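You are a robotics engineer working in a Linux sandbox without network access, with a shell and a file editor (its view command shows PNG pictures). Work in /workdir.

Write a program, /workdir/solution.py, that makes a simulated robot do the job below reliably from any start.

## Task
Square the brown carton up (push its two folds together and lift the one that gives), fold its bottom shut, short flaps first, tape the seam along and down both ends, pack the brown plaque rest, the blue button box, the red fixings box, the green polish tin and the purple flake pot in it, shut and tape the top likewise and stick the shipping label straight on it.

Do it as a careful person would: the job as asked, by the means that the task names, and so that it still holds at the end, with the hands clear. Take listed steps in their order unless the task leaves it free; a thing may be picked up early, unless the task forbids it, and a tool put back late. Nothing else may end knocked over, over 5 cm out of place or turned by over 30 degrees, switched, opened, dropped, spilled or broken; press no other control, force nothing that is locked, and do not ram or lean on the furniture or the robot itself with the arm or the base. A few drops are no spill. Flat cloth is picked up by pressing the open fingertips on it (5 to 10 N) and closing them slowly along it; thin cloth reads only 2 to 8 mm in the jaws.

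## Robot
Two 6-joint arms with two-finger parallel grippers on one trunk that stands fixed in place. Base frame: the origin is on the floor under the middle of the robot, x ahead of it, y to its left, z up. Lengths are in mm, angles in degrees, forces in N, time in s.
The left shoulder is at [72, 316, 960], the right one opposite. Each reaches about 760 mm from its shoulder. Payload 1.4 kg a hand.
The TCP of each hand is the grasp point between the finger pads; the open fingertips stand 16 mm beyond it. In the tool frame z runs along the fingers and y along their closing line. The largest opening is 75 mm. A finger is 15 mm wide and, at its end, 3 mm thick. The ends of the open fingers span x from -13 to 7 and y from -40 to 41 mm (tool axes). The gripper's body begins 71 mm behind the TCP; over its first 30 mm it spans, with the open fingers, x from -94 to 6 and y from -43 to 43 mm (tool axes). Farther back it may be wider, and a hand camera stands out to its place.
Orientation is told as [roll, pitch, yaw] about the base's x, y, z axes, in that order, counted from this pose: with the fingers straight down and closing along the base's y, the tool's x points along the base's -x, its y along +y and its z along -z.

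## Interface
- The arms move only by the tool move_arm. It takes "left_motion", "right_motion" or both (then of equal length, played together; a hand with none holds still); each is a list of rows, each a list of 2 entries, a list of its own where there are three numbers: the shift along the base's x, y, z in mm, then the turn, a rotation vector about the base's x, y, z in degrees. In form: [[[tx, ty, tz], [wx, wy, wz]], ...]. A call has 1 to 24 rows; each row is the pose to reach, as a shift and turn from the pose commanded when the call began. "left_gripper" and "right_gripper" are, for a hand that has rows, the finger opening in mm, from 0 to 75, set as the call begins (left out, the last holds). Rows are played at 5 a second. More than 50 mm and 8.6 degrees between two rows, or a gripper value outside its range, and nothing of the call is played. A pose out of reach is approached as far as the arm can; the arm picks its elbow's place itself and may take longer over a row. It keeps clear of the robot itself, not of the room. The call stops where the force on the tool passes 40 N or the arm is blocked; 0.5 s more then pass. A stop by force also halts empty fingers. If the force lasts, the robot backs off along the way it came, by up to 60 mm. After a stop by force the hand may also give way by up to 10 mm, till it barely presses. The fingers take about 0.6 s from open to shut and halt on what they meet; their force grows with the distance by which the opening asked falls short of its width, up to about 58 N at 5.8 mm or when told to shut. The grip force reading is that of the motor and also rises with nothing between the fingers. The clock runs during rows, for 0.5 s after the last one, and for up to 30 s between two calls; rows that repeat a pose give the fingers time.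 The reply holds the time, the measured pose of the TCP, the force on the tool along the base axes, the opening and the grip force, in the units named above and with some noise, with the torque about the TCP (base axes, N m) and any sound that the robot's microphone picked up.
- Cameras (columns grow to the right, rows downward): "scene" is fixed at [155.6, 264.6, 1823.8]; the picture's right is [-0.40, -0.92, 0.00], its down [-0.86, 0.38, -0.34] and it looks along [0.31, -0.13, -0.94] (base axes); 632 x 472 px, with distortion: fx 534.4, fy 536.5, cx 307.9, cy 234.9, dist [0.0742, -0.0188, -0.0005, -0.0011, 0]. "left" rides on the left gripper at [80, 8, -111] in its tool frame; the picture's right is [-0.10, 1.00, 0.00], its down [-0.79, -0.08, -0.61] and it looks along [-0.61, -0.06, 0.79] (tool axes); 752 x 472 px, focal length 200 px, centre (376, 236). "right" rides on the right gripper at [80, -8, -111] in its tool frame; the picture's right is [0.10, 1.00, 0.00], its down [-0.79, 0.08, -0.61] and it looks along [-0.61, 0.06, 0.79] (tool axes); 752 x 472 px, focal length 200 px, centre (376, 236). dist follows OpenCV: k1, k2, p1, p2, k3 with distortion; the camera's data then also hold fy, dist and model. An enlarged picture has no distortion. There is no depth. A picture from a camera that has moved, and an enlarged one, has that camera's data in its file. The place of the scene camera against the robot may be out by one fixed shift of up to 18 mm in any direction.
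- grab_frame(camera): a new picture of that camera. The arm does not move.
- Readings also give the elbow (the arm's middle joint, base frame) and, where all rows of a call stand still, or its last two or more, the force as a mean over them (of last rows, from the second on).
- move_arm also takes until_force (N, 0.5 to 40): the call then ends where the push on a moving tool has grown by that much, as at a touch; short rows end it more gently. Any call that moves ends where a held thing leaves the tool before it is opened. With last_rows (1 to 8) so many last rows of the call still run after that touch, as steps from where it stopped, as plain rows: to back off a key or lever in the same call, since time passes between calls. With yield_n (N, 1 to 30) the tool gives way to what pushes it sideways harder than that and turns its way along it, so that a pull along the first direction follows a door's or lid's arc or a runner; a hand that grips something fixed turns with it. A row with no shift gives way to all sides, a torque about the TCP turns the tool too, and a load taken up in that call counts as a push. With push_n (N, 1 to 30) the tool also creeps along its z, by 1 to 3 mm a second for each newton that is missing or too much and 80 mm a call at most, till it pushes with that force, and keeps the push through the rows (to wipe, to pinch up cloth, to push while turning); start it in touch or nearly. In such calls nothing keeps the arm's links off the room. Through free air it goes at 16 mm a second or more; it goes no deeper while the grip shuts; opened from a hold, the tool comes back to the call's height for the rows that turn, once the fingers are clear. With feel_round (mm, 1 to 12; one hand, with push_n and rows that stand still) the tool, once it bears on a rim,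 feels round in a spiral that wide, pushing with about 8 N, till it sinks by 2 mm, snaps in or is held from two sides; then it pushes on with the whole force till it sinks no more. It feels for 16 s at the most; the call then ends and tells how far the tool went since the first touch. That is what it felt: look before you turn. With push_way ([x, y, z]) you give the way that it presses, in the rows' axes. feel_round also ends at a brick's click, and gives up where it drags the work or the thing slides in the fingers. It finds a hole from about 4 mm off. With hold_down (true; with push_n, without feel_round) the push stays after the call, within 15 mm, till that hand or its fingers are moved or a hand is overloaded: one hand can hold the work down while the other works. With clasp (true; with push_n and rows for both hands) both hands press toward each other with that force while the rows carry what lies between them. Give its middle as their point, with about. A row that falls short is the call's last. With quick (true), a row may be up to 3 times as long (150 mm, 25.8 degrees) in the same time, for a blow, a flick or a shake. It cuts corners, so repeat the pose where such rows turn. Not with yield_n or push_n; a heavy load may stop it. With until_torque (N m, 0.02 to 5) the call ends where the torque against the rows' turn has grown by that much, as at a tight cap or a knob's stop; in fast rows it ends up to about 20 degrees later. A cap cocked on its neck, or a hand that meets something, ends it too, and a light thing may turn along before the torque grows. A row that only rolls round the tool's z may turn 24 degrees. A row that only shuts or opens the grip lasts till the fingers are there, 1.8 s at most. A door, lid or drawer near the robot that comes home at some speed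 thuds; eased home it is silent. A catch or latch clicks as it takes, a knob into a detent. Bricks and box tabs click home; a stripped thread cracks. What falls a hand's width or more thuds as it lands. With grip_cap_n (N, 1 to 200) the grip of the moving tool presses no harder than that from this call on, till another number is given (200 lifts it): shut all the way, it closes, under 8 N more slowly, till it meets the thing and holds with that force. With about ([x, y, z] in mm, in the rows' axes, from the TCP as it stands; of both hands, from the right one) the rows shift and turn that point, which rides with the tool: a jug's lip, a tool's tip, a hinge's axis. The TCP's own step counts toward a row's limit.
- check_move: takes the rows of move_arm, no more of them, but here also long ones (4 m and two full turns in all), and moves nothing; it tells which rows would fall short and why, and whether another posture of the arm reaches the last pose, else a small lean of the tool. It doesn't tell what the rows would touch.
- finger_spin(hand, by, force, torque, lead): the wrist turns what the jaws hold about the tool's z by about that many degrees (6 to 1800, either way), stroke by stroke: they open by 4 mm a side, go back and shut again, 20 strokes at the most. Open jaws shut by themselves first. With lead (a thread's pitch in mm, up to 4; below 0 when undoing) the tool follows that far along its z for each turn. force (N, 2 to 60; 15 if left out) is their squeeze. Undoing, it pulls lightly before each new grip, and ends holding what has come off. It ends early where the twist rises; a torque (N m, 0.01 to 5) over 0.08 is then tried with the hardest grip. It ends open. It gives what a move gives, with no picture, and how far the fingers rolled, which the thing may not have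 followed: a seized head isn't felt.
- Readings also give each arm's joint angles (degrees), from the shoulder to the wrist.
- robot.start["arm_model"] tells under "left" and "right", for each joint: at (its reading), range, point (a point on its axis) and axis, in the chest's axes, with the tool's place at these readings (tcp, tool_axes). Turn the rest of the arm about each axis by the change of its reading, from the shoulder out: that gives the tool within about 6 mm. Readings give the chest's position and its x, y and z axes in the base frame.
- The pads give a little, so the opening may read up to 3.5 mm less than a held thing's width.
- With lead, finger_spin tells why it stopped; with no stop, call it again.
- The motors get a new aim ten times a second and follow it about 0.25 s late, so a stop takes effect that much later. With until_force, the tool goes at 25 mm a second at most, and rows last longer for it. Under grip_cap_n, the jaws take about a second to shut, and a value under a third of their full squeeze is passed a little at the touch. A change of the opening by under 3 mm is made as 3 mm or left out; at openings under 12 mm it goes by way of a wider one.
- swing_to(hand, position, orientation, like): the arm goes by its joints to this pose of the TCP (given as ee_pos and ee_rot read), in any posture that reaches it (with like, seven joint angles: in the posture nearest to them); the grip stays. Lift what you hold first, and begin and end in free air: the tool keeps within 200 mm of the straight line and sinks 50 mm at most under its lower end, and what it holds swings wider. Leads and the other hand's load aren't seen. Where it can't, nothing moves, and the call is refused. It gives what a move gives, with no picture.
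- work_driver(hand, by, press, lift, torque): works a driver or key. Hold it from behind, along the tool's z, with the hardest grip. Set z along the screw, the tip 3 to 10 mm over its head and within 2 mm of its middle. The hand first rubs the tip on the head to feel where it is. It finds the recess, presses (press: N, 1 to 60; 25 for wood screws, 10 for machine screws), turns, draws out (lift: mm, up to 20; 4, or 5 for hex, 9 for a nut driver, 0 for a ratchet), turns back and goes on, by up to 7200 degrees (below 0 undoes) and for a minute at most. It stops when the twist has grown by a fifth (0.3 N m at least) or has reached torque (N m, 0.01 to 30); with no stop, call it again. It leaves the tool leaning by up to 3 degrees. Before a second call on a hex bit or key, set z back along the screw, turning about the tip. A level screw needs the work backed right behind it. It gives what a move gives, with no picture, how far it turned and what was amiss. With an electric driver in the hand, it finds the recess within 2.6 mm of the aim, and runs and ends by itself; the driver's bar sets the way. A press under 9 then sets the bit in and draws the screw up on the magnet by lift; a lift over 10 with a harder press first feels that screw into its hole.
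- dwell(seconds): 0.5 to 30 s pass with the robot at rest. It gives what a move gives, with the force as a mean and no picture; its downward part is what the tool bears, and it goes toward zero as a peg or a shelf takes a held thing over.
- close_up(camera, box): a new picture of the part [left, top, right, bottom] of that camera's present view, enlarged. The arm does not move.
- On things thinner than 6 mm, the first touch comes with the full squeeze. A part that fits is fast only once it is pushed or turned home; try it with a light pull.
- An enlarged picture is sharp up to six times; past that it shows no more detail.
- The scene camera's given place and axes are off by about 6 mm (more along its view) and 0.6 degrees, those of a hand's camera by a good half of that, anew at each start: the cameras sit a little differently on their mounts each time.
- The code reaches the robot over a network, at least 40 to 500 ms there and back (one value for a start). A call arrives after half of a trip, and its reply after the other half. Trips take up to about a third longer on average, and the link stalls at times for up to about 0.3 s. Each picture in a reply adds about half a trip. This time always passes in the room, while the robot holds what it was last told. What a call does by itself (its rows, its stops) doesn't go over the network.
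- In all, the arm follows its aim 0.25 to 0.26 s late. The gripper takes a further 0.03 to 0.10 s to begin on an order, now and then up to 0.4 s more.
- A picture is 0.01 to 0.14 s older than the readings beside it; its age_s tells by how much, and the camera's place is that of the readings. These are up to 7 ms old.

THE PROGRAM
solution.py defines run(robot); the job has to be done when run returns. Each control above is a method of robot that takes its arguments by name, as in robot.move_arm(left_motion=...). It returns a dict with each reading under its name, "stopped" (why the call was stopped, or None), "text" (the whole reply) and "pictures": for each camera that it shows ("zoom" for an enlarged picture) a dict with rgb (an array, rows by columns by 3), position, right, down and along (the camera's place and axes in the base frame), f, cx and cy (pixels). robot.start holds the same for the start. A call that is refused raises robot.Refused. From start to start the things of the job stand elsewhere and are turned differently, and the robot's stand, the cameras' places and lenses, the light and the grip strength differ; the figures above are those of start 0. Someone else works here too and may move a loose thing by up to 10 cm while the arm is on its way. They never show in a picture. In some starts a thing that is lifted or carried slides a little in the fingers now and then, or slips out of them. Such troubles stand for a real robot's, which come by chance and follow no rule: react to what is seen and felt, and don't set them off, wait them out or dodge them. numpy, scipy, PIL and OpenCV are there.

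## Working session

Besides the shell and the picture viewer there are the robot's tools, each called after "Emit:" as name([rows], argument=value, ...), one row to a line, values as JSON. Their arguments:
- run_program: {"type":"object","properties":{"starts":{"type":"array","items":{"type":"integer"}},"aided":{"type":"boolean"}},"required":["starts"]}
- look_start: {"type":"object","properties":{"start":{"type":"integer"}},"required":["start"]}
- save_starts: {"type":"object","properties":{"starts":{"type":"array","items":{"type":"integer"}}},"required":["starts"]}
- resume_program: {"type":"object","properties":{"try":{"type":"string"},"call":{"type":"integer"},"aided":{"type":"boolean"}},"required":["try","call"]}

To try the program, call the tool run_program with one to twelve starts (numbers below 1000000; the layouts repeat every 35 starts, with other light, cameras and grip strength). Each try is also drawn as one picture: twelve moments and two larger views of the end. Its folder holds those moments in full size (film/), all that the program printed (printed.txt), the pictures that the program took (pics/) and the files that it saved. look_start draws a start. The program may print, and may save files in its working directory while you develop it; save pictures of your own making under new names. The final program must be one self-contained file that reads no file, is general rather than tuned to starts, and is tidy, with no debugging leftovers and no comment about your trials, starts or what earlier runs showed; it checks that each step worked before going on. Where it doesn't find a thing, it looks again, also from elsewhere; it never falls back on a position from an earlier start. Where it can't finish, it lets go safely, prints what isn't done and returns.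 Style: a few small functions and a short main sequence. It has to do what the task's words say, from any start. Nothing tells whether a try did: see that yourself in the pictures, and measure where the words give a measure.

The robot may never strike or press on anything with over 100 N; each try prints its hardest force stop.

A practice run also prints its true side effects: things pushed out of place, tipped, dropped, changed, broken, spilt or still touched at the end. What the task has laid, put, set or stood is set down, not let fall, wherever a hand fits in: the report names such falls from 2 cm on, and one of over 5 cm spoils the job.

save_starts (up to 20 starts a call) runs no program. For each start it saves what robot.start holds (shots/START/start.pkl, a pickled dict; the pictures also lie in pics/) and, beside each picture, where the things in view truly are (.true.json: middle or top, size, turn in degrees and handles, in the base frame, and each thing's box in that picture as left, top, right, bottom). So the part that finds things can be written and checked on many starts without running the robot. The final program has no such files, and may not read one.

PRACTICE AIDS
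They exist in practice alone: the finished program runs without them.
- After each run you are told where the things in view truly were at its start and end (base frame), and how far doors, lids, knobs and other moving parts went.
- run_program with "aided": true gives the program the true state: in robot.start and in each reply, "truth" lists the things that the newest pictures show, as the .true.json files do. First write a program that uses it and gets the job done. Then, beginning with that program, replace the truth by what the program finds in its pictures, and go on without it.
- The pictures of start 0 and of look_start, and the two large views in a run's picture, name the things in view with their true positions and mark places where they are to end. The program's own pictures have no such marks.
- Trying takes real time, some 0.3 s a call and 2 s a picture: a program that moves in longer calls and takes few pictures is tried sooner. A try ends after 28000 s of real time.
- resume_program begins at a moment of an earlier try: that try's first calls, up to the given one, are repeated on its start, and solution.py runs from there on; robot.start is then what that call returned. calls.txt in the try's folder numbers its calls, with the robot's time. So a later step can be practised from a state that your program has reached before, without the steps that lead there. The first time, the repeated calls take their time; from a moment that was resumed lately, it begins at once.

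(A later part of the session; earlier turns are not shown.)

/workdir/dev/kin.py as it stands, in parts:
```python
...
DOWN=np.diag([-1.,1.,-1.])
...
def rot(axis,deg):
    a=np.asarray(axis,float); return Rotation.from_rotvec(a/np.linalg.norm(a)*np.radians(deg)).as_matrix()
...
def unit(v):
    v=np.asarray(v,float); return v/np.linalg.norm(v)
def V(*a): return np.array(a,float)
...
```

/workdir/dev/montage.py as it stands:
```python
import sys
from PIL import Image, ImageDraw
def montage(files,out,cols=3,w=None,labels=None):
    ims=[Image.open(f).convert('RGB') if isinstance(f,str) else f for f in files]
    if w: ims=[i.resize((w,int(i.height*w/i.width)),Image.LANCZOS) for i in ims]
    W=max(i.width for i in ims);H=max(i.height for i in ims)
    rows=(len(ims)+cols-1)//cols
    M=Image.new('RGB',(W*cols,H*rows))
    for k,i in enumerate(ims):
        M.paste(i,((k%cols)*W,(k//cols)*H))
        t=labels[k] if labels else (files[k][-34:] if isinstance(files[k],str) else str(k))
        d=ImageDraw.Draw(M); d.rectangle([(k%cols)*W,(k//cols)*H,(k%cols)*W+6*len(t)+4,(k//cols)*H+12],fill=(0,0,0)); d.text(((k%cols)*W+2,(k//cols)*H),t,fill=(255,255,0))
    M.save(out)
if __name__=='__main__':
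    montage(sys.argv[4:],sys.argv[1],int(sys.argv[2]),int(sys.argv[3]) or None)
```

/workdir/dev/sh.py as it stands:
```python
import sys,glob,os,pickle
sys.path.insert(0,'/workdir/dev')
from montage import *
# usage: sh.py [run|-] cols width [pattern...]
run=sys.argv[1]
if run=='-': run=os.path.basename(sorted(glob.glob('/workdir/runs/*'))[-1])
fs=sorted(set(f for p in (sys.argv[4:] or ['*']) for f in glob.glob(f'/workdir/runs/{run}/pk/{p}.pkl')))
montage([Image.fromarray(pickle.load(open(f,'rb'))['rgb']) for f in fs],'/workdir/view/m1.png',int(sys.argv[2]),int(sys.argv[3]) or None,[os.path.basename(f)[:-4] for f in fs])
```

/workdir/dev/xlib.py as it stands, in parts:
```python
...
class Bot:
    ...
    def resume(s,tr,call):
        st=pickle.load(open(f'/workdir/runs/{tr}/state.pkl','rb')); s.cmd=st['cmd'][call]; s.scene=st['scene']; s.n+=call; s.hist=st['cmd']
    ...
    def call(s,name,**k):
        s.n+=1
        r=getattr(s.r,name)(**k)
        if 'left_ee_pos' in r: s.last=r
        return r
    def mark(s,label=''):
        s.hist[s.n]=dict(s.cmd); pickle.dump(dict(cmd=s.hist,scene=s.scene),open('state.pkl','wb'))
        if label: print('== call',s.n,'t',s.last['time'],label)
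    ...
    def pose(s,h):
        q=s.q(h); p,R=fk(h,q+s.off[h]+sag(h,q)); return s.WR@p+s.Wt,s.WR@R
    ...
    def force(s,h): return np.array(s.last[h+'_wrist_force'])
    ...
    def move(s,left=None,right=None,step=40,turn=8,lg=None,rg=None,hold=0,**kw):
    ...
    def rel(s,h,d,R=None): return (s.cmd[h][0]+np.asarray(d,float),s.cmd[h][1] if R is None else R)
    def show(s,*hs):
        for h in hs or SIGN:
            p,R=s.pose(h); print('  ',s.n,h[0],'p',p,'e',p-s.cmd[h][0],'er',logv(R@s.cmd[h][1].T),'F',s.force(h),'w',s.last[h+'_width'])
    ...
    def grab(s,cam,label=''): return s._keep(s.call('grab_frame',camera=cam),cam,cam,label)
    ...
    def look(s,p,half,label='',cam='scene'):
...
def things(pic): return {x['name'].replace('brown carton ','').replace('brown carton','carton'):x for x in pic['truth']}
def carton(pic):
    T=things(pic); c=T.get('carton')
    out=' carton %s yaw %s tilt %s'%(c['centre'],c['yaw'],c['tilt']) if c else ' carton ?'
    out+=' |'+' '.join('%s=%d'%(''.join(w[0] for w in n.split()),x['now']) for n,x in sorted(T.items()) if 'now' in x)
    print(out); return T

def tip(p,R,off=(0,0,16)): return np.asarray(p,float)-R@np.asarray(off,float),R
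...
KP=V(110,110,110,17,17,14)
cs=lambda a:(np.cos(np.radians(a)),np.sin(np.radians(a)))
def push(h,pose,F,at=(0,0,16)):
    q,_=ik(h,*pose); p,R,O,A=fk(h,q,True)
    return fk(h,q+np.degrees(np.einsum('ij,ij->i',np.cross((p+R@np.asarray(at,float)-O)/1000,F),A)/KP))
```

```bash
cd /workdir && ./L | cut -c1-330
```

```text
/workdir/runs/018_start29
VAR 15 20 8
20 [-4.6 21.1  1.6] [ -0.3 -20.5  -1. ] 2.0 [435.0, -47.0, 747.0]
23 [-0.7 22.5  3.8] [  5.8 -22.5  -1.6] 2.0 [433.0, -47.0, 747.0]
26 [-1.7 26.7  2.5] [  0.2 -26.9   0. ] 2.0 [433.0, -47.0, 747.0]
29 [-4.9 29.7  0.7] [  1.2 -30.3  -1.2] 2.0 [432.0, -47.0, 747.0]
  NOTE 16 ['stopped in row 2 (right hand): the arm was blocked (hand on something outside); the commanded pose is now the measured one']
32 [2.4 5.3 2.4] [ 1.4 -4.2 -0.6] 2.0 [430.0, -47.0, 747.0]
VAR 30 20 8
20 [-2.5 26.2  8.6] [  4.4 -25.3  -1.2] 2.0 [431.0, -52.0, 745.0]
23 [ 1.4 31.6 11.5] [  7.3 -26.7  -1.2] 3.3 [431.0, -53.0, 743.0]
VAR 15 20 25
20 [ 0.6 25.2  5.7] [  3.7 -23.   -0.1] 2.0 [431.0, -50.0, 756.0]
23 [ 1.7 25.7  3.4] [  1.2 -26.6   0.4] 2.0 [430.0, -50.0, 757.0]
26 [-5.3 30.1  3.4] [  6.5 -30.1  -0.2] 2.0 [429.0, -50.0, 756.0]
  NOTE 34 ['stopped in row 2 (right hand): the arm was blocked (hand on something outside); the commanded pose is now the measured one']
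29 [1.3 4.3 4.7] [ 0.5 -4.1 -0.1] 2.0 [428.0, -50.0, 756.0]
  NOTE 36 ['stopped in row 20 (right hand): the arm was blocked (hand on something outside); the commanded pose is now the measured one']
32 [ 0.6  3.7 -0.6] [-0.8 -3.1 -0.5] 2.0 [423.0, -49.0, 758.0]
VAR 8 20 25
20 [-5.  23.5 -0.8] [ -0.9 -23.9   1. ] 2.0 [429.0, -47.0, 756.0]
23 [-1.7 26.7  0. ] [  5.4 -25.1   1.4] 2.0 [428.0, -47.0, 757.0]
26 [-2.  30.7  1. ] [  4.5 -29.3   0. ] 2.0 [427.0, -47.0, 757.0]
  NOTE 47 ['stopped in row 2 (right hand): the arm was blocked (hand on something outside); the commanded pose is now the measured one']
29 [0.8 4.2 2.3] [ 0.4 -4.4  0.3] 2.1 [426.0, -47.0, 757.0]
  NOTE 49 ['stopped in row 21 (right hand): the arm was blocked (hand on something outside); the commanded pose is now the measured one']
32 [ 0.5  3.2 -0.9] [ 0.4 -3.4 -0.8] 2.1 [419.0, -46.0, 759.0]
08:57:25
```

```bash
cd /workdir && cat > solution.py <<'E'
import sys; sys.path.insert(0,'/workdir/dev')
from xlib import *
def run(robot):
    b=Bot(robot,29); b.resume('015_start29',3)
    c=V(428,80,740); Rc=rot(Z,5); ex,ey=Rc[:,0],Rc[:,1]
    see=lambda l='': things(b.look(c-ey*200+Z*10,60,l))
    RL=lambda t: Rc@rot(X,-t)@DOWN; RR=lambda t: Rc@rot(X,t)@DOWN
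    c=c-8*ey; A=c+122*ey; D=c-120*ey+3*Z; C=c-295*ey
    b.move(right=b.rel('right',30*Z)); b.move(right=tip(C+30*Z,RR(0)),rg=0,hold=2)
    for tl,tr,h in ((30,0,8),(30,-12,8),(22,5,8),(30,12,8),(40,0,8)):
        b.move(left=tip(A+Z*1+2*ey,RL(tl)),right=tip(C-2*ey,RR(tr)),step=8); print('VAR',tl,tr,h)
        for F in (8,14,17,20,23,26):
            b.move(left=push('left',tip(A,RL(tl)),-F*ey),right=push('right',tip(C+Z*(h if F>10 else -1),RR(tr)),F*ey),step=8)
            if F<14: continue
            T=see(); print(F,b.force('left'),b.force('right'),T['right wall']['now'],T['right wall']['pivot'],b.pose('left')[0],b.pose('right')[0])
            if T['right wall']['now']>2.9: break
E
```

```text
(no output)
```

Emit:
resume_program(try="015_start29", call=3, aided=true)

```text
start 29: the program ran to its end; ended at 47 s after 36 calls; force stops 0; side effects: carton is still touched; carton back is still touched; picture: runs/019_start29/film.png
truly, at the start (base frame, mm): brown carton middle [428.0, 80.0, 742.0], turned -85.0 degrees; brown plaque rest middle [417.0, 469.0, 767.0], turned 58.0 degrees; brown carton inside top [383.0, 76.0, 828.0], turned -85.0 degrees; blue button box middle [598.0, 305.0, 769.0], turned 58.0 degrees; red fixings box middle [570.0, 422.0, 770.0], turned 58.0 degrees; green polish tin middle [460.0, 396.0, 766.0], turned 58.0 degrees; purple flake pot middle [512.0, 334.0, 774.0], turned 58.0 degrees; shipping label middle [463.0, -480.0, 830.0], turned -92.0 degrees; label feeder middle [489.0, -481.0, 792.0], turned -92.0 degrees; packing board middle [510.0, -410.0, 747.0], turned -92.0 degrees; red tape gun middle [511.0, -325.0, 784.0], turned -2.0 degrees; brown carton right bottom flap middle [357.0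, -133.0, 745.0], turned to -0.0 degrees (shut 90.0, open 0.0); brown carton back bottom flap middle [350.0, -98.0, 752.0], turned to 0.0 degrees (shut 90.0, open 0.0); brown carton right wall middle [447.0, -125.0, 745.0], turned to 2.0 degrees (shut 90.0, open 0.0); brown carton back wall middle [444.0, -89.0, 752.0], turned to 178.0 degrees (shut 90.0, open 0.0); order board middle [522.0, 392.0, 747.0], turned 58.0 degrees
truly, at the end (base frame, mm): brown carton middle [425.0, 70.0, 742.0], turned -85.0 degrees; brown plaque rest middle [417.0, 469.0, 767.0], turned 58.0 degrees; brown carton inside top [380.0, 66.0, 829.0], turned -85.0 degrees; blue button box middle [598.0, 305.0, 769.0], turned 58.0 degrees; red fixings box middle [570.0, 422.0, 770.0], turned 58.0 degrees; green polish tin middle [460.0, 396.0, 766.0], turned 58.0 degrees; purple flake pot middle [512.0, 334.0, 774.0], turned 58.0 degrees; shipping label middle [463.0, -480.0, 830.0], turned -92.0 degrees; brown carton left wall middle [422.0, 105.0, 750.0], turned to 3.0 degrees (shut 90.0, open 0.0); brown carton back wall middle [439.0, -100.0, 755.0], turned to 177.0 degrees (shut 90.0, open 0.0); brown carton left top flap middle [511.0, 112.0, 750.0], turned to 0.0 degrees (shut 90.0, open 0.0); brown carton right bottom flap middle [353.0, -142.0, 746.0], turned to -0.0 degrees (shut 90.0, open 0.0); red tape gun middle [511.0, -325.0, 784.0], turned -2.0 degrees; brown carton left bottom flap middle [332.0, 97.0, 750.0], turned to 0.0 degrees (shut 90.0, open 0.0); brown carton back top flap middle [533.0, -92.0, 755.0], turned to 0.0 degrees (shut 90.0, open 0.0); brown carton back bottom flap middle [346.0, -108.0, 755.0], turned to 0.0 degrees (shut 90.0, open 0.0)
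truly, parts that move: brown carton right bottom flap turns from 90 (shut) to 0 (open) degrees: -0 at the start, -0 to -0 on the way, -0 at the end; brown carton back bottom flap turns from 90 (shut) to 0 (open) degrees: 0 at the start, 0 to 0 on the way, 0 at the end; brown carton right wall turns from 90 (shut) to 0 (open) degrees: 2 at the start, 2 to 5.2 on the way, 3 at the end; brown carton back wall turns from 90 (shut) to 0 (open) degrees: 178 at the start, 174.8 to 178 on the way, 177 at the end; brown carton left wall turns from 90 (shut) to 0 (open) degrees: 2 at the start, 2 to 5.2 on the way, 3 at the end; brown carton left top flap turns from 90 (shut) to 0 (open) degrees: 0 at the start, 0 to 0 on the way, 0 at the end; brown carton left bottom flap turns from 90 (shut) to 0 (open) degrees: 0 at the start, 0 to 0 on the way, 0 at the end; brown carton back top flap turns from 90 (shut) to 0 (open) degrees: 0 at the start, 0 to 0 on the way, 0 at the end
```

```bash
cd /workdir && ./L | cut -c1-330
```

```text
/workdir/runs/019_start29
VAR 30 0 8
14 [-1.9 19.   7.5] [  0.4 -14.8  -1.5] 2.0 [437.0, -48.0, 745.0] [416.7 193.9 756.9] [ 450.5 -214.   763. ]
17 [-1.8 20.   6.4] [  1.  -18.9  -1. ] 2.0 [436.0, -48.0, 745.0] [416.8 192.4 757.3] [ 449.2 -213.3  763.5]
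20 [-1.4 24.8  8.2] [  0.  -22.3   0.7] 4.5 [437.0, -49.0, 743.0] [416.1 191.6 756.9] [ 450.3 -211.6  766.8]
VAR 30 -12 8
14 [ 2.2 18.5  6.6] [  1.7 -15.2  -2.7] 2.0 [439.0, -47.0, 747.0] [417.7 194.4 757.3] [ 452.7 -211.5  763.6]
17 [-2.  21.7  7.8] [  1.1 -20.2   0.4] 5.2 [438.0, -47.0, 743.0] [416.7 193.7 756.8] [ 451.9 -210.6  766.1]
VAR 22 5 8
14 [ 0.6 17.2  2.5] [  2.6 -14.8  -2. ] 2.0 [438.0, -48.0, 747.0] [416.8 192.  756. ] [ 453.7 -214.5  762.1]
17 [ 0.6 18.6  2. ] [  3.9 -18.6  -1.8] 2.0 [437.0, -48.0, 748.0] [416.8 190.7 756.6] [ 451.8 -213.9  764.1]
20 [-1.7 21.3  3.8] [  5.8 -21.4  -0.7] 4.5 [437.0, -48.0, 744.0] [417.1 190.  756.6] [ 450.7 -212.1  764.4]
VAR 30 12 8
14 [-2.8 16.1  5.2] [  0.9 -14.6  -1.2] 2.0 [437.0, -48.0, 745.0] [416.3 193.5 756.7] [ 452.6 -215.8  760.6]
17 [-1.3 19.7  6. ] [  4.7 -18.5  -0.8] 2.0 [437.0, -49.0, 745.0] [416.3 191.9 756.9] [ 450.8 -215.4  760.1]
20 [ 2.6 25.1  7.7] [  5.9 -21.2  -1.2] 3.0 [436.0, -49.0, 743.0] [416.3 190.9 757.6] [ 451.1 -213.8  761.9]
VAR 40 0 8
14 [-0.7 16.   5.1] [  2.7 -16.   -1.2] 3.0 [435.0, -50.0, 743.0] [413.8 194.7 753.9] [ 454.1 -214.8  761.4]
08:59:41
```

```bash
cd /workdir
cat > solution.py <<'E'
import sys; sys.path.insert(0,'/workdir/dev')
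from xlib import *
def run(robot):
    b=Bot(robot,29); b.grab('scene')
    c=V(428,80,740); Rc=rot(Z,5); ex,ey=Rc[:,0],Rc[:,1]
    see=lambda l='': carton(b.look(c-ey*60+Z*70,200,l))
    RL=lambda t: Rc@rot(X,-t)@DOWN; RR=lambda t: Rc@rot(X,t)@DOWN; I=np.interp
    A=c+122*ey; D=c-120*ey; C=c-295*ey
    b.move(left=tip(A+12*ey+Z*80,RL(28)),right=tip(C-10*ey+Z*100,RR(0)),lg=0,rg=0)
    b.move(left=[tip(A+12*ey+Z*8,RL(28)),tip(A+2*ey+Z*1,RL(28))],right=[tip(C-10*ey,RR(0)),tip(C-2*ey-Z,RR(0))],step=20); b.show()
    def both(a,F,sh=0):
        u=-ey*cs(a)[0]+Z*cs(a)[1]; n=-ey*cs(a)[1]-Z*cs(a)[0]; Cn=D+170*u-sh*ey; d=unit(A-sh*ey-Cn)
        k=I(a,[30,90],[0,1]); t=Cn+(1-k)*(-5*ey-6*Z)+k*(6*n-16*u+3*Z)
        return push('left',tip(A-sh*ey+Z*I(a,[40,70,130],[0,10,14])+ey*I(a,[70,130],[0,14]),RL(I(a,[70,130],[28,68]))),-F*ey*(d@ey)),push('right',tip(t,RR(I(a,[20,90,160],[0,15,5]))),F*d)
    def go(L,**k):
        P=[both(*x) for x in L]; b.move(left=[p[0] for p in P],right=[p[1] for p in P],**k); b.show(); return see()
    go([(2,8),(5,16),(6,26),(8,26)],step=12)
    go([(12,22),(20,14),(30,9),(45,6),(60,5),(75,4)],step=20)
    go([(80,4,80),(90,4,165)],step=25)
    go([(a,4,165) for a in (100,110,120,130)],step=20); b.mark('130')
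    c=c-165*ey; D=c-120*ey; see=lambda l='': carton(b.look(c+ey*60+Z*70,200,l))
    def over(a,r,F):
        u=-ey*cs(a)[0]+Z*cs(a)[1]; n=-ey*cs(a)[1]-Z*cs(a)[0]; return push('right',tip(D+r*u+3*Z+5*n,RR(I(a,[20,90,160],[0,15,5]))),-F*Z)
    b.move(right=over(130,148,4)); b.show(); see()
    b.move(left=[b.rel('left',40*ey+10*Z),b.rel('left',100*ey+30*Z),b.rel('left',180*ey+80*Z)],right=[over(134,146,4),over(138,144,4),over(142,143,4)],step=20); b.show(); see()
    b.move(right=[over(a,143,4) for a in (150,158)],step=10); b.show('right'); see()
    b.move(right=[over(a,143,0) for a in (150,140,130)],step=20); b.show('right'); see()
    b.move(right=[over(a,150,0) for a in (120,110,100,90,80)]); b.show('right'); T=see(); b.mark('over')
    for n,t in T.items():
        if 'wall' in n or 'flap' in n: print(n,t['centre'],t['pivot'])
E
```

```text
(no output)
```

Emit:
run_program(starts=[29], aided=true)

```text
start 29: the program ran to its end; ended at 28 s after 21 calls; force stops 0; side effects: none; picture: runs/020_start29/film.png
truly, at the start (base frame, mm): brown carton middle [428.0, 80.0, 742.0], turned -85.0 degrees; brown plaque rest middle [417.0, 469.0, 767.0], turned 58.0 degrees; brown carton inside top [383.0, 76.0, 828.0], turned -85.0 degrees; blue button box middle [598.0, 305.0, 769.0], turned 58.0 degrees; red fixings box middle [570.0, 422.0, 770.0], turned 58.0 degrees; green polish tin middle [460.0, 396.0, 766.0], turned 58.0 degrees; purple flake pot middle [512.0, 334.0, 774.0], turned 58.0 degrees; shipping label middle [463.0, -480.0, 830.0], turned -92.0 degrees; label feeder middle [489.0, -481.0, 792.0], turned -92.0 degrees; packing board middle [510.0, -410.0, 747.0], turned -92.0 degrees; red tape gun middle [511.0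, -325.0, 784.0], turned -2.0 degrees; brown carton right bottom flap middle [357.0, -133.0, 745.0], turned to -0.0 degrees (shut 90.0, open 0.0); brown carton back bottom flap middle [350.0, -98.0, 752.0], turned to 0.0 degrees (shut 90.0, open 0.0); brown carton right wall middle [447.0, -125.0, 745.0], turned to 2.0 degrees (shut 90.0, open 0.0); brown carton back wall middle [444.0, -89.0, 752.0], turned to 178.0 degrees (shut 90.0, open 0.0); order board middle [522.0, 392.0, 747.0], turned 58.0 degrees
truly, at the end (base frame, mm): brown carton middle [440.0, 26.0, 742.0], turned -84.0 degrees; brown plaque rest middle [417.0, 469.0, 767.0], turned 58.0 degrees; brown carton inside top [395.0, 21.0, 828.0], turned -84.0 degrees; blue button box middle [598.0, 305.0, 769.0], turned 58.0 degrees; red fixings box middle [570.0, 422.0, 770.0], turned 58.0 degrees; green polish tin middle [460.0, 396.0, 766.0], turned 58.0 degrees; purple flake pot middle [512.0, 334.0, 774.0], turned 58.0 degrees; shipping label middle [463.0, -480.0, 830.0], turned -92.0 degrees; brown carton left wall middle [430.0, 114.0, 823.0], turned to 67.0 degrees (shut 90.0, open 0.0); brown carton right wall middle [456.0, -128.0, 821.0], turned to 67.0 degrees (shut 90.0, open 0.0); brown carton right bottom flap middle [366.0, -137.0, 821.0], turned to -0.0 degrees (shut 90.0, open 0.0); brown carton left bottom flap middle [341.0, 105.0, 823.0], turned to -0.0 degrees (shut 90.0, open 0.0); brown carton left top flap middle [520.0, 123.0, 823.0], turned to -0.0 degrees (shut 90.0, open 0.0); red tape gun middle [511.0, -325.0, 784.0], turned -2.0 degrees; brown carton right top flap middle [545.0, -119.0, 821.0], turned to 0.1 degrees (shut 90.0, open 0.0); brown carton back wall middle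 [446.0, -40.0, 902.0], turned to 113.0 degrees (shut 90.0, open 0.0)
truly, parts that move: brown carton right bottom flap turns from 90 (shut) to 0 (open) degrees: -0 at the start, -0 to -0 on the way, -0 at the end; brown carton back bottom flap turns from 90 (shut) to 0 (open) degrees: 0 at the start, 0 to 0 on the way, 0 at the end; brown carton right wall turns from 90 (shut) to 0 (open) degrees: 2 at the start, 2 to 129.1 on the way, 67 at the end; brown carton back wall turns from 90 (shut) to 0 (open) degrees: 178 at the start, 50.9 to 178 on the way, 113 at the end; brown carton left wall turns from 90 (shut) to 0 (open) degrees: 2 at the start, 2 to 129.1 on the way, 67 at the end; brown carton left top flap turns from 90 (shut) to 0 (open) degrees: 0 at the start, 0 to 0 on the way, -0 at the end; brown carton left bottom flap turns from 90 (shut) to 0 (open) degrees: 0 at the start, 0 to 0 on the way, -0 at the end; brown carton front top flap turns from 90 (shut) to 0 (open) degrees: 0.1 at the start, 0.1 to 0.1 on the way, 0.1 at the end
```

```bash
cd /workdir && ./L | cut -c1-330; python3 dev/sh.py - 5 300
```

```text
/workdir/runs/020_start29
   3 l p [414.2 213.9 756.2] e [-2.3  2.9  1.1] er [ 0.7 -0.2 -0.6] F [-0.2  0.3  1.1] w 0.0
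   3 r p [ 453.5 -216.3  756.9] e [-0.4 -0.4  1.9] er [0.2 0.4 0.4] F [-3.8 -0.4  0.5] w 0.0
   4 l p [411.2 196.8 756.1] e [ -4.9  52.1 -26.5] er [16.1 -0.3 -0.6] F [-2.5 28.9  5.8] w 0.0
   4 r p [ 448.9 -201.3  773.2] e [  5.2 -76.6  -9. ] er [-20.1  -2.    2.6] F [  3.7 -28.2   0.5] w 0.0
 carton [424.0, 79.0, 742.0] yaw -85.0 tilt 0 |bbf=0 bw=172 lbf=0 ltf=0 lw=7 rbf=0 rw=7
   6 l p [414.2 212.6 758.6] e [-2.6 10.2 -8.7] er [3.9 0.6 0.3] F [ 2.5  2.5 -3.7] w 0.0
   6 r p [441.8 -89.1 906.6] e [  0.3 -10.8   1. ] er [-2.5 -0.9  1. ] F [-4.  -4.   0.9] w 0.0
 carton [428.0, 85.0, 744.0] yaw -85.0 tilt 1 |bbf=0 bw=104 lbf=0 ltf=0 lw=75 rbf=0 rtf=0 rw=75
   8 l p [432.5  50.8 760.5] e [ 1.2  6.1 -7.8] er [ 3.  -0.1  0.2] F [-0.8  2.1  0.6] w 0.0
   8 r p [ 452.7 -210.8  907.2] e [ 0.4 -6.1 -2.4] er [-1.9 -0.2 -0.2] F [ 4.7 -1.1  0.9] w 0.0
 carton [445.0, -79.0, 747.0] yaw -86.0 tilt 3 |bbf=0 bw=89 lbf=0 ltf=0 lw=90 rbf=0 rtf=0 rw=90
   10 l p [430.5  65.3 754.5] e [ 2.1  3.3 -7.5] er [ 2.7 -0.3  0.7] F [0.3 0.9 0.3] w 0.0
   10 r p [ 439.9 -106.3  878.9] e [-3.6 -2.2  2.6] er [-0.2  0.4  1.1] F [-4.4 -1.9 -0.4] w 0.0
 carton [441.0, -68.0, 748.0] yaw -86.0 tilt 3 |bw=50 ftf=0 lbf=0 ltf=0 lw=129 rbf=0 rtf=0 rw=129
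== call 11 t 16.5 130
   12 l p [431.1  64.2 756.8] e [ 2.6  2.2 -5.2] er [ 1.8 -0.6  0.5] F [ 0.2 -0.1  0.9] w 0.0
   12 r p [ 440.6 -114.9  871.3] e [-3.4  2.7  4.3] er [0.5 0.4 0.1] F [-2.9 -0.4  0.9] w 0.0
 carton [441.0, -68.0, 748.0] yaw -86.0 tilt 3 |bw=51 fbf=0 lbf=0 ltf=0 lw=129 rbf=0 rtf=0 rw=129
   14 l p [417.5 243.2 841.1] e [ 4.8  1.9 -0.9] er [-0.4 -0.8  0.7] F [-2.8 -1.3  1.1] w 0.0
   14 r p [ 440.5 -101.5  845.4] e [-1.5 -2.4  2.9] er [0.1 0.2 0.6] F [-0.4 -1.8  1.6] w 0.0
 carton [440.0, -20.0, 742.0] yaw -85.0 tilt 0 |fbf=0 ftf=0 lbf=0 ltf=0 lw=117 rbf=0 rtf=0 rw=117
   16 r p [437.4 -80.5 811.5] e [-2.3 -2.9  2.9] er [-0.1  0.7  0.6] F [-3.9 -3.1  2.8] w 0.0
 carton [438.0, 18.0, 742.0] yaw -85.0 tilt 0 |bw=62 fbf=0 lbf=0 ltf=0 lw=117 rbf=0 rtf=0 rw=117
   18 r p [ 446.8 -119.   869.2] e [ 1.4 -0.3 -2.4] er [-0.8 -0.2 -0.6] F [5.  0.5 1. ] w 0.0
 carton [440.0, 26.0, 742.0] yaw -84.0 tilt 0 |bbf=0 bw=93 lbf=0 ltf=0 lw=87 rbf=0 rtf=0 rw=87
   20 r p [ 455.3 -237.1  901.2] e [-0.6  1.2 -4.3] er [ 0.5  0.  -0.7] F [ 1.6 -0.3 -1.3] w 0.0
 carton [440.0, 26.0, 742.0] yaw -84.0 tilt 0 |bw=113 lbf=0 ltf=0 lw=67 rbf=0 rtf=0 rw=67
== call 21 t 27.9 over
left wall [430.0, 114.0, 823.0] [434.0, 79.0, 900.0]
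right wall [456.0, -128.0, 821.0] [452.0, -93.0, 743.0]
right bottom flap [366.0, -137.0, 821.0] [409.0, -133.0, 821.0]
left bottom flap [341.0, 105.0, 823.0] [384.0, 109.0, 823.0]
left top flap [520.0, 123.0, 823.0] [477.0, 119.0, 823.0]
right top flap [545.0, -119.0, 821.0] [502.0, -123.0, 821.0]
back wall [446.0, -40.0, 902.0] [459.0, -159.0, 900.0]
09:01:43
```

View /workdir/view/m1.png

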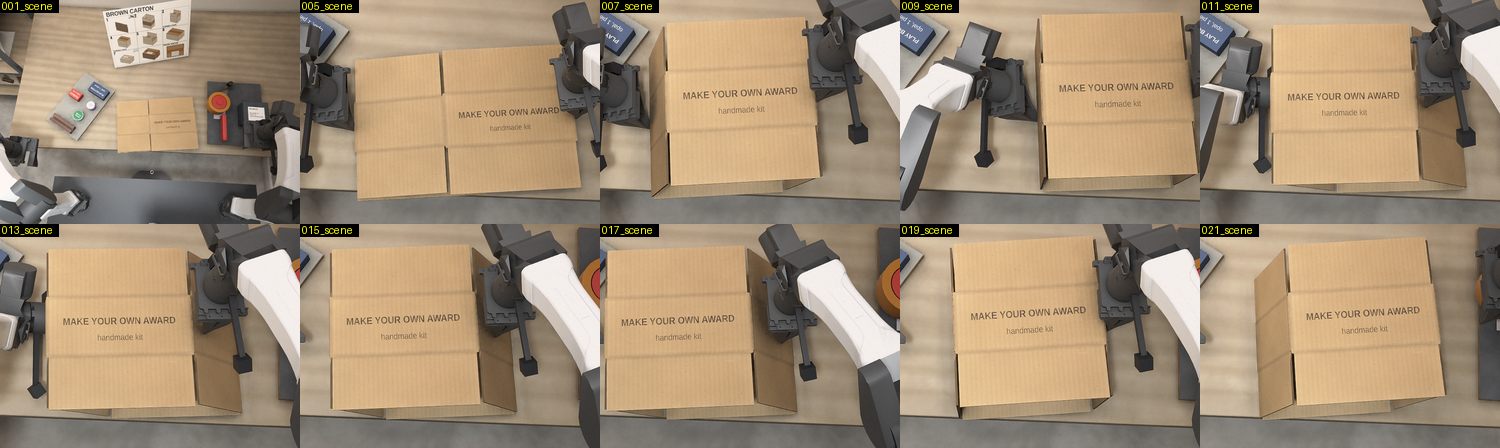

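```bash
cd /workdir && cat > solution.py <<'E'
import sys; sys.path.insert(0,'/workdir/dev')
from xlib import *
def run(robot):
    b=Bot(robot,29); b.resume('020_start29',7)
    c=V(428,82,740); Rc=rot(Z,5); ex,ey=Rc[:,0],Rc[:,1]
    see=lambda l='': carton(b.look(c-ey*90+Z*70,200,l))
    RL=lambda t: Rc@rot(X,-t)@DOWN; RR=lambda t: Rc@rot(X,t)@DOWN; I=np.interp
    A=c+122*ey; D=c-120*ey
    U=lambda a: -ey*cs(a)[0]+Z*cs(a)[1]
    def stop(a,F,sh): return push('left',tip(A-sh*ey+Z*I(a,[40,70],[2,10])+ey*I(a,[70,110],[0,8]),RL(I(a,[70,110],[28,50]))),-F*ey)
    def lift(a,F):
        n=-ey*cs(a)[1]-Z*cs(a)[0]; Cn=D+170*U(a); k=I(a,[30,90],[0,1]); t=Cn+(1-k)*(-5*ey-6*Z)+k*(6*n-16*U(a)+3*Z)
        return push('right',tip(t,RR(I(a,[20,90],[0,15]))),F*unit(A-Cn))
    def vee(a,H,N,sh=0,off=0):
        x=I(a,[60,90,110],[42,31,24]); return push('right',tip(D+170*U(a)+7*Z+(x-sh)*ey+off*(Z-ey),RR(I(a,[110,150],[30,0])),(0,20,16)),H*ey-N*Z)
    b.move(left=[stop(a,1,0) for a in (60,45,30,20)],right=[lift(a,0) for a in (60,45,30,20)]); b.show(); T=see(); a0=T['right wall']['now']
    b.move(right=[b.rel('right',-20*ey),vee(a0,0,0,0,60)],rg=0); b.move(right=vee(a0,0,0,0,30),rg=40); b.move(right=vee(a0,0,0)); b.show(); see(); b.mark('vee')
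    L=[(45,0),(60,0),(75,0),(82,80),(90,165),(100,165),(110,165)]
    b.move(left=[stop(a,3,s) for a,s in L],right=[vee(a,3,I(a,[90,110],[3,10]),s) for a,s in L],step=25); b.show(); see()
    b.move(left=[b.rel('left',40*ey+20*Z),b.rel('left',100*ey+50*Z),b.rel('left',200*ey+120*Z)],right=vee(115,0,8,165)); b.show(); see()
    b.move(right=[vee(a,0,4,165) for a in (125,135,145,152,158)],step=15); b.show('right'); see()
    b.move(right=[vee(a,0,1,165) for a in (145,135,125,115,105)]+[vee(95,0,0,165,8),vee(90,0,0,165,40)],step=25); b.show('right'); T=see(); b.mark('over')
    for n,t in T.items():
        if 'wall' in n or 'flap' in n: print(n,t['centre'],t['pivot'])
E
```

```text
(no output)
```

Emit:
resume_program(try="020_start29", call=7, aided=true)

```text
start 29: the program ran to its end; ended at 32 s after 14 calls; force stops 2, the hardest at 52 N; side effects: none; picture: runs/021_start29/film.png
truly, at the start (base frame, mm): brown carton middle [428.0, 80.0, 742.0], turned -85.0 degrees; brown plaque rest middle [417.0, 469.0, 767.0], turned 58.0 degrees; brown carton inside top [383.0, 76.0, 828.0], turned -85.0 degrees; blue button box middle [598.0, 305.0, 769.0], turned 58.0 degrees; red fixings box middle [570.0, 422.0, 770.0], turned 58.0 degrees; green polish tin middle [460.0, 396.0, 766.0], turned 58.0 degrees; purple flake pot middle [512.0, 334.0, 774.0], turned 58.0 degrees; shipping label middle [463.0, -480.0, 830.0], turned -92.0 degrees; label feeder middle [489.0, -481.0, 792.0], turned -92.0 degrees; packing board middle [510.0, -410.0, 747.0], turned -92.0 degrees; red tape gun middle [511.0, -325.0, 784.0], turned -2.0 degrees; brown carton right bottom flap middle [357.0, -133.0, 745.0], turned to -0.0 degrees (shut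 90.0, open 0.0); brown carton back bottom flap middle [350.0, -98.0, 752.0], turned to 0.0 degrees (shut 90.0, open 0.0); brown carton right wall middle [447.0, -125.0, 745.0], turned to 2.0 degrees (shut 90.0, open 0.0); brown carton back wall middle [444.0, -89.0, 752.0], turned to 178.0 degrees (shut 90.0, open 0.0); order board middle [522.0, 392.0, 747.0], turned 58.0 degrees
truly, at the end (base frame, mm): brown carton middle [438.0, -95.0, 742.0], turned -86.0 degrees; brown plaque rest middle [417.0, 469.0, 767.0], turned 58.0 degrees; brown carton inside top [394.0, -98.0, 828.0], turned -86.0 degrees; blue button box middle [598.0, 305.0, 769.0], turned 58.0 degrees; red fixings box middle [570.0, 422.0, 770.0], turned 58.0 degrees; green polish tin middle [460.0, 396.0, 766.0], turned 58.0 degrees; purple flake pot middle [512.0, 334.0, 774.0], turned 58.0 degrees; shipping label middle [463.0, -480.0, 830.0], turned -92.0 degrees; brown carton back wall middle [440.0, -122.0, 913.0], turned to 99.1 degrees (shut 90.0, open 0.0); brown carton right wall middle [448.0, -230.0, 827.0], turned to 80.9 degrees (shut 90.0, open 0.0); brown carton back top flap middle [534.0, -115.0, 913.0], turned to 0.0 degrees (shut 90.0, open 0.0); brown carton right top flap middle [537.0, -224.0, 827.0], turned to -0.0 degrees (shut 90.0, open 0.0); brown carton back bottom flap middle [346.0, -128.0, 913.0], turned to 0.0 degrees (shut 90.0, open 0.0); brown carton right bottom flap middle [358.0, -236.0, 827.0], turned to -0.0 degrees (shut 90.0, open 0.0); order board middle [522.0, 392.0, 747.0], turned 58.0 degrees; red tape gun middle [511.0, -325.0, 784.0], turned -2.0 degrees
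truly, parts that move: brown carton right bottom flap turns from 90 (shut) to 0 (open) degrees: -0 at the start, -0 to -0 on the way, -0 at the end; brown carton back bottom flap turns from 90 (shut) to 0 (open) degrees: 0 at the start, 0 to 0 on the way, 0 at the end; brown carton right wall turns from 90 (shut) to 0 (open) degrees: 2 at the start, 2 to 135 on the way, 80.9 at the end; brown carton back wall turns from 90 (shut) to 0 (open) degrees: 178 at the start, 45 to 178 on the way, 99.1 at the end; brown carton left wall turns from 90 (shut) to 0 (open) degrees: 2 at the start, 2 to 96.6 on the way, 96.6 at the end; brown carton left top flap turns from 90 (shut) to 0 (open) degrees: 0 at the start, 0 to 0 on the way, 0 at the end; brown carton left bottom flap turns from 90 (shut) to 0 (open) degrees: 0 at the start, 0 to 0 on the way, 0 at the end; brown carton front top flap turns from 90 (shut) to 0 (open) degrees: 0.1 at the start, 0.1 to 0.1 on the way, 0.1 at the end
```

```bash
cd /workdir && ./L | cut -c1-330; python3 dev/sh.py - 6 260
```

```text
/workdir/runs/021_start29
   8 l p [417.2 208.9 757.8] e [0.3 0.5 0.7] er [ 0.1 -0.2 -0.4] F [-2.3  0.7  0.9] w 0.0
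   8 r p [ 448.  -202.4  812.3] e [-4.8 -0.7  4.2] er [ 0.6  0.9 -0.7] F [-0.3  0.4  0.5] w 0.0
 carton [427.0, 82.0, 742.0] yaw -86.0 tilt 0 |btf=0 bw=161 lbf=0 ltf=0 lw=18 rbf=0 rw=18
   12 l p [417.2 209.4 757.5] e [0.3 1.  0.4] er [ 0.3 -0.2 -0.4] F [-1.2  0.3  1.4] w 0.0
   12 r p [ 446.6 -183.7  806.2] e [-4.5 -2.1  1.7] er [-0.9  0.1  0.8] F [0.1 0.  1.9] w 40.0
 carton [427.0, 82.0, 742.0] yaw -86.0 tilt 0 |bbf=0 btf=0 bw=161 lbf=0 ltf=0 lw=18 rbf=0 rw=18
== call 13 t 17.8 vee
  NOTE 14 ['stopped in row 16 (left hand): the force on the tool passed its limit at 40 N (the readings are from after the stop); the commanded pose is now the measured one']
   14 l p [424.8 115.6 754.8] e [0. 0. 0.] er [0. 0. 0.] F [ 2.4 -0.7 -1.4] w 0.0
   14 r p [ 446.5 -155.3  916.8] e [0. 0. 0.] er [0. 0. 0.] F [ 1.2 -2.9  3.9] w 40.7
 carton [434.0, -16.0, 742.0] yaw -86.0 tilt 0 |bbf=0 btf=0 bw=100 lbf=0 ltf=0 lw=79 rbf=0 rw=79
   16 l p [407.9 316.9 871.3] e [ 0.6  2.  -3.5] er [ 1.  -0.3  0.3] F [ 0.4 -0.2 -1.3] w 0.0
   16 r p [ 442.8 -112.9  912.2] e [-2.4 25.3 24.1] er [ 8.9  1.3 -1.8] F [ 0.7  0.1 20.7] w 42.1
 carton [433.0, -15.0, 742.0] yaw -86.0 tilt 0 |bbf=0 btf=0 bw=83 lw=96 rbf=0 rtf=0 rw=96
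  NOTE 18 ['stopped in row 10 (right hand): the force on the tool passed its limit at 52 N (the readings are from after the stop); the commanded pose is now the measured one']
   18 r p [437.5 -55.  877.6] e [0. 0. 0.] er [0. 0. 0.] F [ 4.7 -1.6 15.4] w 40.0
 carton [437.0, -59.0, 742.0] yaw -86.0 tilt 0 |bbf=0 btf=0 bw=45 fbf=0 ftf=0 rbf=0 rtf=0 rw=135
  LIMIT right (array([-1.6, 43.6, 53.6, 87.3, 60.4, -8.9]), np.float64(0.7033188601628524))
   20 r p [ 455.6 -233.7  953.4] e [-0.2  2.4 -7.5] er [ 0.2 -0.2  0.1] F [-4.   0.3 -1.4] w 40.0
 carton [438.0, -95.0, 742.0] yaw -86.0 tilt 0 |bbf=0 btf=0 bw=98 rbf=0 rtf=0 rw=81
== call 21 t 31.4 over
back wall [440.0, -120.0, 914.0] [448.0, -240.0, 912.0]
right wall [448.0, -229.0, 828.0] [447.0, -215.0, 743.0]
back top flap [534.0, -113.0, 914.0] [491.0, -116.0, 914.0]
right top flap [537.0, -223.0, 827.0] [494.0, -226.0, 827.0]
back bottom flap [346.0, -126.0, 914.0] [389.0, -123.0, 914.0]
right bottom flap [358.0, -235.0, 827.0] [401.0, -232.0, 827.0]
09:03:29
```

View /workdir/view/m1.png

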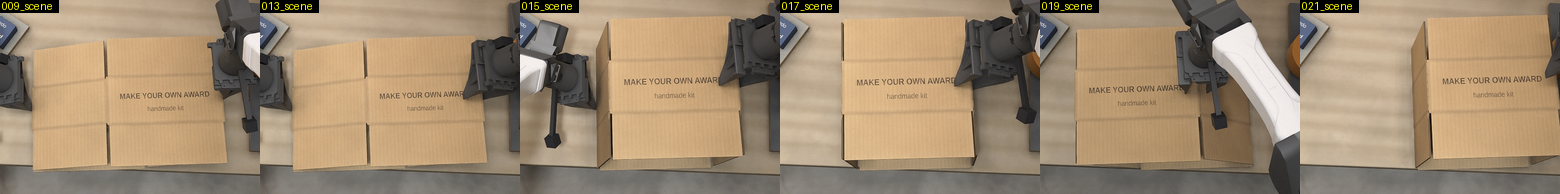

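```bash
cd /workdir && python3 - <<'E'
s=open('solution.py').read()
s=s.replace("b.resume('020_start29',7)","b.resume('021_start29',13)").replace("Z*I(a,[40,70],[2,10])+ey*I(a,[70,110],[0,8])","Z*I(a,[45,75],[2,30])+ey*I(a,[45,75,110],[0,-5,13])")
L=s.split('\n'); L=[l for l in L if not l.startswith(("    b.move(left=[stop(a,1,0)","    b.move(right=[b.rel('right',-20"))]
open('solution.py','w').write('\n'.join(L).replace('165','155'))
E
```

```text
(no output)
```

Emit:
resume_program(try="021_start29", call=13, aided=true)

```text
start 29: the program ran to its end; ended at 33 s after 8 calls; force stops 1, the hardest at 48 N; side effects: none; picture: runs/022_start29/film.png
truly, at the start (base frame, mm): brown carton middle [428.0, 80.0, 742.0], turned -85.0 degrees; brown plaque rest middle [417.0, 469.0, 767.0], turned 58.0 degrees; brown carton inside top [383.0, 76.0, 828.0], turned -85.0 degrees; blue button box middle [598.0, 305.0, 769.0], turned 58.0 degrees; red fixings box middle [570.0, 422.0, 770.0], turned 58.0 degrees; green polish tin middle [460.0, 396.0, 766.0], turned 58.0 degrees; purple flake pot middle [512.0, 334.0, 774.0], turned 58.0 degrees; shipping label middle [463.0, -480.0, 830.0], turned -92.0 degrees; label feeder middle [489.0, -481.0, 792.0], turned -92.0 degrees; packing board middle [510.0, -410.0, 747.0], turned -92.0 degrees; red tape gun middle [511.0, -325.0, 784.0], turned -2.0 degrees; brown carton right bottom flap middle [357.0, -133.0, 745.0], turned to -0.0 degrees (shut 90.0, open 0.0); brown carton back bottom flap middle [350.0, -98.0, 752.0], turned to 0.0 degrees (shut 90.0, open 0.0); brown carton right wall middle [447.0, -125.0, 745.0], turned to 2.0 degrees (shut 90.0, open 0.0); brown carton back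 wall middle [444.0, -89.0, 752.0], turned to 178.0 degrees (shut 90.0, open 0.0); order board middle [522.0, 392.0, 747.0], turned 58.0 degrees
truly, at the end (base frame, mm): brown carton middle [437.0, -78.0, 742.0], turned -88.0 degrees; brown plaque rest middle [417.0, 469.0, 767.0], turned 58.0 degrees; blue button box middle [598.0, 305.0, 769.0], turned 58.0 degrees; red fixings box middle [570.0, 422.0, 770.0], turned 58.0 degrees; green polish tin middle [460.0, 396.0, 766.0], turned 58.0 degrees; purple flake pot middle [512.0, 334.0, 774.0], turned 58.0 degrees; shipping label middle [463.0, -480.0, 830.0], turned -92.0 degrees; brown carton right wall middle [442.0, -207.0, 828.0], turned to 84.9 degrees (shut 90.0, open 0.0); brown carton back wall middle [438.0, -93.0, 915.0], turned to 95.1 degrees (shut 90.0, open 0.0); brown carton right top flap middle [532.0, -204.0, 828.0], turned to -0.0 degrees (shut 90.0, open 0.0); brown carton back top flap middle [532.0, -89.0, 915.0], turned to 0.0 degrees (shut 90.0, open 0.0); brown carton right bottom flap middle [353.0, -211.0, 828.0], turned to -0.0 degrees (shut 90.0, open 0.0); brown carton back bottom flap middle [344.0, -97.0, 915.0], turned to 0.0 degrees (shut 90.0, open 0.0); red tape gun middle [511.0, -325.0, 784.0], turned -2.0 degrees; order board middle [522.0, 392.0, 747.0], turned 58.0 degrees; brown carton left wall middle [433.0, 36.0, 829.0], turned to 84.9 degrees (shut 90.0, open 0.0)
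truly, parts that move: brown carton right bottom flap turns from 90 (shut) to 0 (open) degrees: -0 at the start, -0 to -0 on the way, -0 at the end; brown carton back bottom flap turns from 90 (shut) to 0 (open) degrees: 0 at the start, 0 to 0 on the way, 0 at the end; brown carton right wall turns from 90 (shut) to 0 (open) degrees: 2 at the start, 2 to 135 on the way, 84.9 at the end; brown carton back wall turns from 90 (shut) to 0 (open) degrees: 178 at the start, 45 to 178 on the way, 95.1 at the end; brown carton left wall turns from 90 (shut) to 0 (open) degrees: 75.5 at the start, 18.4 to 118.4 on the way, 84.9 at the end; brown carton left top flap turns from 90 (shut) to 0 (open) degrees: 0 at the start, 0 to 0 on the way, 0 at the end; brown carton left bottom flap turns from 90 (shut) to 0 (open) degrees: 0 at the start, 0 to 0 on the way, 0 at the end; brown carton front top flap turns from 90 (shut) to 0 (open) degrees: 0.1 at the start, 0 to 0.1 on the way, 0 at the end
```

```bash
cd /workdir && ./L | cut -c1-330
```

```text
/workdir/runs/022_start29
   14 l p [428.8  76.  776.5] e [ 0.2  7.4 -7.5] er [ 3.4 -0.2  0.6] F [-0.4  0.7 -0.8] w 0.0
   14 r p [ 442.3 -120.3  906. ] e [-1.6 15.6 16.8] er [ 6.   0.4 -0.4] F [0.5 2.6 9.4] w 40.7
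 carton [436.0, -57.0, 756.0] yaw -87.0 tilt 7 |bbf=0 btf=0 bw=61 lbf=0 ltf=0 lw=118 rbf=0 rtf=0 rw=118
   16 l p [415.1 267.2 900.4] e [ 4.  -0.6 -3.6] er [ 0.1 -0.5  1.1] F [ 0.1  0.3 -1.7] w 0.0
   16 r p [ 441.4 -114.6  896.9] e [-2.7 13.8  9.1] er [ 4.6  0.8 -0.2] F [2.7 3.8 6.7] w 40.3
 carton [437.0, -71.0, 742.0] yaw -88.0 tilt 0 |bbf=0 btf=0 bw=60 fbf=0 ftf=0 rbf=0 rtf=0 rw=119
  NOTE 18 ['stopped in row 10 (right hand): the force on the tool passed its limit at 48 N (the readings are from after the stop); the commanded pose is now the measured one']
   18 r p [434.8 -57.6 879.5] e [0. 0. 0.] er [0. 0. 0.] F [-0.7 -3.5  9.9] w 40.0
 carton [434.0, -59.0, 742.0] yaw -88.0 tilt 0 |bbf=0 btf=0 bw=45 fbf=0 ftf=0 rbf=0 rtf=0 rw=135
   20 r p [ 455.5 -224.4  957.1] e [ 0.6  1.8 -3.8] er [-0.1 -0.1 -0. ] F [-4.5 -0.7 -1.5] w 40.0
 carton [437.0, -78.0, 742.0] yaw -88.0 tilt 0 |bbf=0 btf=0 bw=94 rbf=0 rtf=0 rw=85
== call 21 t 32.6 over
right wall [442.0, -207.0, 828.0] [442.0, -198.0, 743.0]
back wall [438.0, -92.0, 915.0] [443.0, -212.0, 913.0]
right top flap [532.0, -203.0, 828.0] [489.0, -205.0, 828.0]
right bottom flap [353.0, -210.0, 828.0] [396.0, -208.0, 828.0]
back top flap [532.0, -88.0, 915.0] [489.0, -90.0, 915.0]
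back bottom flap [344.0, -96.0, 915.0] [387.0, -94.0, 915.0]
09:04:21
```

```bash
cd /workdir && cat > solution.py <<'E'
import sys; sys.path.insert(0,'/workdir/dev')
from xlib import *
def run(robot):
    b=Bot(robot,29); b.resume('022_start29',17)
    c=V(437,-71,740); Rc=rot(Z,2); ex,ey=Rc[:,0],Rc[:,1]
    see=lambda l='': carton(b.look(c+Z*70,200,l))
    RR=lambda t: Rc@rot(X,t)@DOWN; I=np.interp
    U=lambda a: -ey*cs(a)[0]+Z*cs(a)[1]
    def vee(a,H,N,off=0):
        x=I(a,[60,90,110],[42,31,24]); return push('right',tip(c-120*ey+170*U(a)+7*Z+x*ey+off*(Z-ey),RR(I(a,[110,150],[30,0])),(0,20,16)),H*ey-N*Z)
    for top,wait in ((125,0),(125,15),(133,0),(133,15)):
        b.move(right=[vee(a,0,4) for a in (120,top)],step=15)
        if wait: b.call('dwell',seconds=wait)
        b.show('right'); see()
        b.move(right=[vee(a,0,0) for a in (120,110,100)]+[vee(90,0,0,8),vee(80,0,0,15),vee(70,0,0,25)],step=15); T=see(); c[:2]=T['carton']['centre'][:2]; a=T['right wall']['now']
        b.move(right=[vee(a,0,0,15),vee(a,0,8)]+[vee(x,2,8) for x in np.linspace(a,110,5)],step=15); T=see(); c[:2]=T['carton']['centre'][:2]
E
```

```text
(no output)
```

Emit:
resume_program(try="022_start29", call=17, aided=true)

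```text
start 29: the program ran to its end; ended at 100 s after 26 calls; force stops 0; side effects: carton back is still touched; picture: runs/023_start29/film.png
truly, at the start (base frame, mm): brown carton middle [428.0, 80.0, 742.0], turned -85.0 degrees; brown plaque rest middle [417.0, 469.0, 767.0], turned 58.0 degrees; brown carton inside top [383.0, 76.0, 828.0], turned -85.0 degrees; blue button box middle [598.0, 305.0, 769.0], turned 58.0 degrees; red fixings box middle [570.0, 422.0, 770.0], turned 58.0 degrees; green polish tin middle [460.0, 396.0, 766.0], turned 58.0 degrees; purple flake pot middle [512.0, 334.0, 774.0], turned 58.0 degrees; shipping label middle [463.0, -480.0, 830.0], turned -92.0 degrees; label feeder middle [489.0, -481.0, 792.0], turned -92.0 degrees; packing board middle [510.0, -410.0, 747.0], turned -92.0 degrees; red tape gun middle [511.0, -325.0, 784.0], turned -2.0 degrees; brown carton right bottom flap middle [357.0, -133.0, 745.0], turned to -0.0 degrees (shut 90.0, open 0.0); brown carton back bottom flap middle [350.0, -98.0, 752.0], turned to 0.0 degrees (shut 90.0, open 0.0); brown carton right wall middle [447.0, -125.0, 745.0], turned to 2.0 degrees (shut 90.0, open 0.0); brown carton back wall middle [444.0, -89.0, 752.0], turned to 178.0 degrees (shut 90.0, open 0.0); order board middle [522.0, 392.0, 747.0], turned 58.0 degrees
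truly, at the end (base frame, mm): brown carton middle [415.0, 42.0, 742.0], turned -88.0 degrees; brown plaque rest middle [417.0, 469.0, 767.0], turned 58.0 degrees; brown carton inside top [371.0, 41.0, 828.0], turned -88.0 degrees; blue button box middle [598.0, 305.0, 769.0], turned 58.0 degrees; red fixings box middle [570.0, 422.0, 770.0], turned 58.0 degrees; green polish tin middle [460.0, 396.0, 766.0], turned 58.0 degrees; purple flake pot middle [512.0, 334.0, 774.0], turned 58.0 degrees; shipping label middle [463.0, -480.0, 830.0], turned -92.0 degrees; brown carton right wall middle [418.0, -43.0, 821.0], turned to 115.2 degrees (shut 90.0, open 0.0); brown carton left wall middle [411.0, 200.0, 820.0], turned to 115.2 degrees (shut 90.0, open 0.0); brown carton right bottom flap middle [328.0, -47.0, 821.0], turned to -1.1 degrees (shut 90.0, open 0.0); brown carton back wall middle [413.0, 114.0, 899.0], turned to 64.8 degrees (shut 90.0, open 0.0); brown carton right top flap middle [508.0, -41.0, 821.0], turned to -0.0 degrees (shut 90.0, open 0.0); brown carton left top flap middle [501.0, 202.0, 820.0], turned to 0.6 degrees (shut 90.0, open 0.0); brown carton left bottom flap middle [321.0, 197.0, 820.0], turned to -0.0 degrees (shut 90.0, open 0.0); brown carton back bottom flap middle [319.0, 112.0, 899.0], turned to 0.0 degrees (shut 90.0, open 0.0)
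truly, parts that move: brown carton right bottom flap turns from 90 (shut) to 0 (open) degrees: -0 at the start, -1.2 to -0 on the way, -1.1 at the end; brown carton back bottom flap turns from 90 (shut) to 0 (open) degrees: 0 at the start, 0 to 0 on the way, 0 at the end; brown carton right wall turns from 90 (shut) to 0 (open) degrees: 2 at the start, 2 to 135 on the way, 115.2 at the end; brown carton back wall turns from 90 (shut) to 0 (open) degrees: 178 at the start, 45 to 178 on the way, 64.8 at the end; brown carton left wall turns from 90 (shut) to 0 (open) degrees: 18.4 at the start, 18.4 to 135 on the way, 115.2 at the end; brown carton right top flap turns from 90 (shut) to 0 (open) degrees: -0 at the start, -0 to -0 on the way, -0 at the end; brown carton left top flap turns from 90 (shut) to 0 (open) degrees: 0 at the start, 0 to 4.4 on the way, 0.6 at the end; brown carton left bottom flap turns from 90 (shut) to 0 (open) degrees: 0 at the start, 0 to 0 on the way, -0 at the end
```

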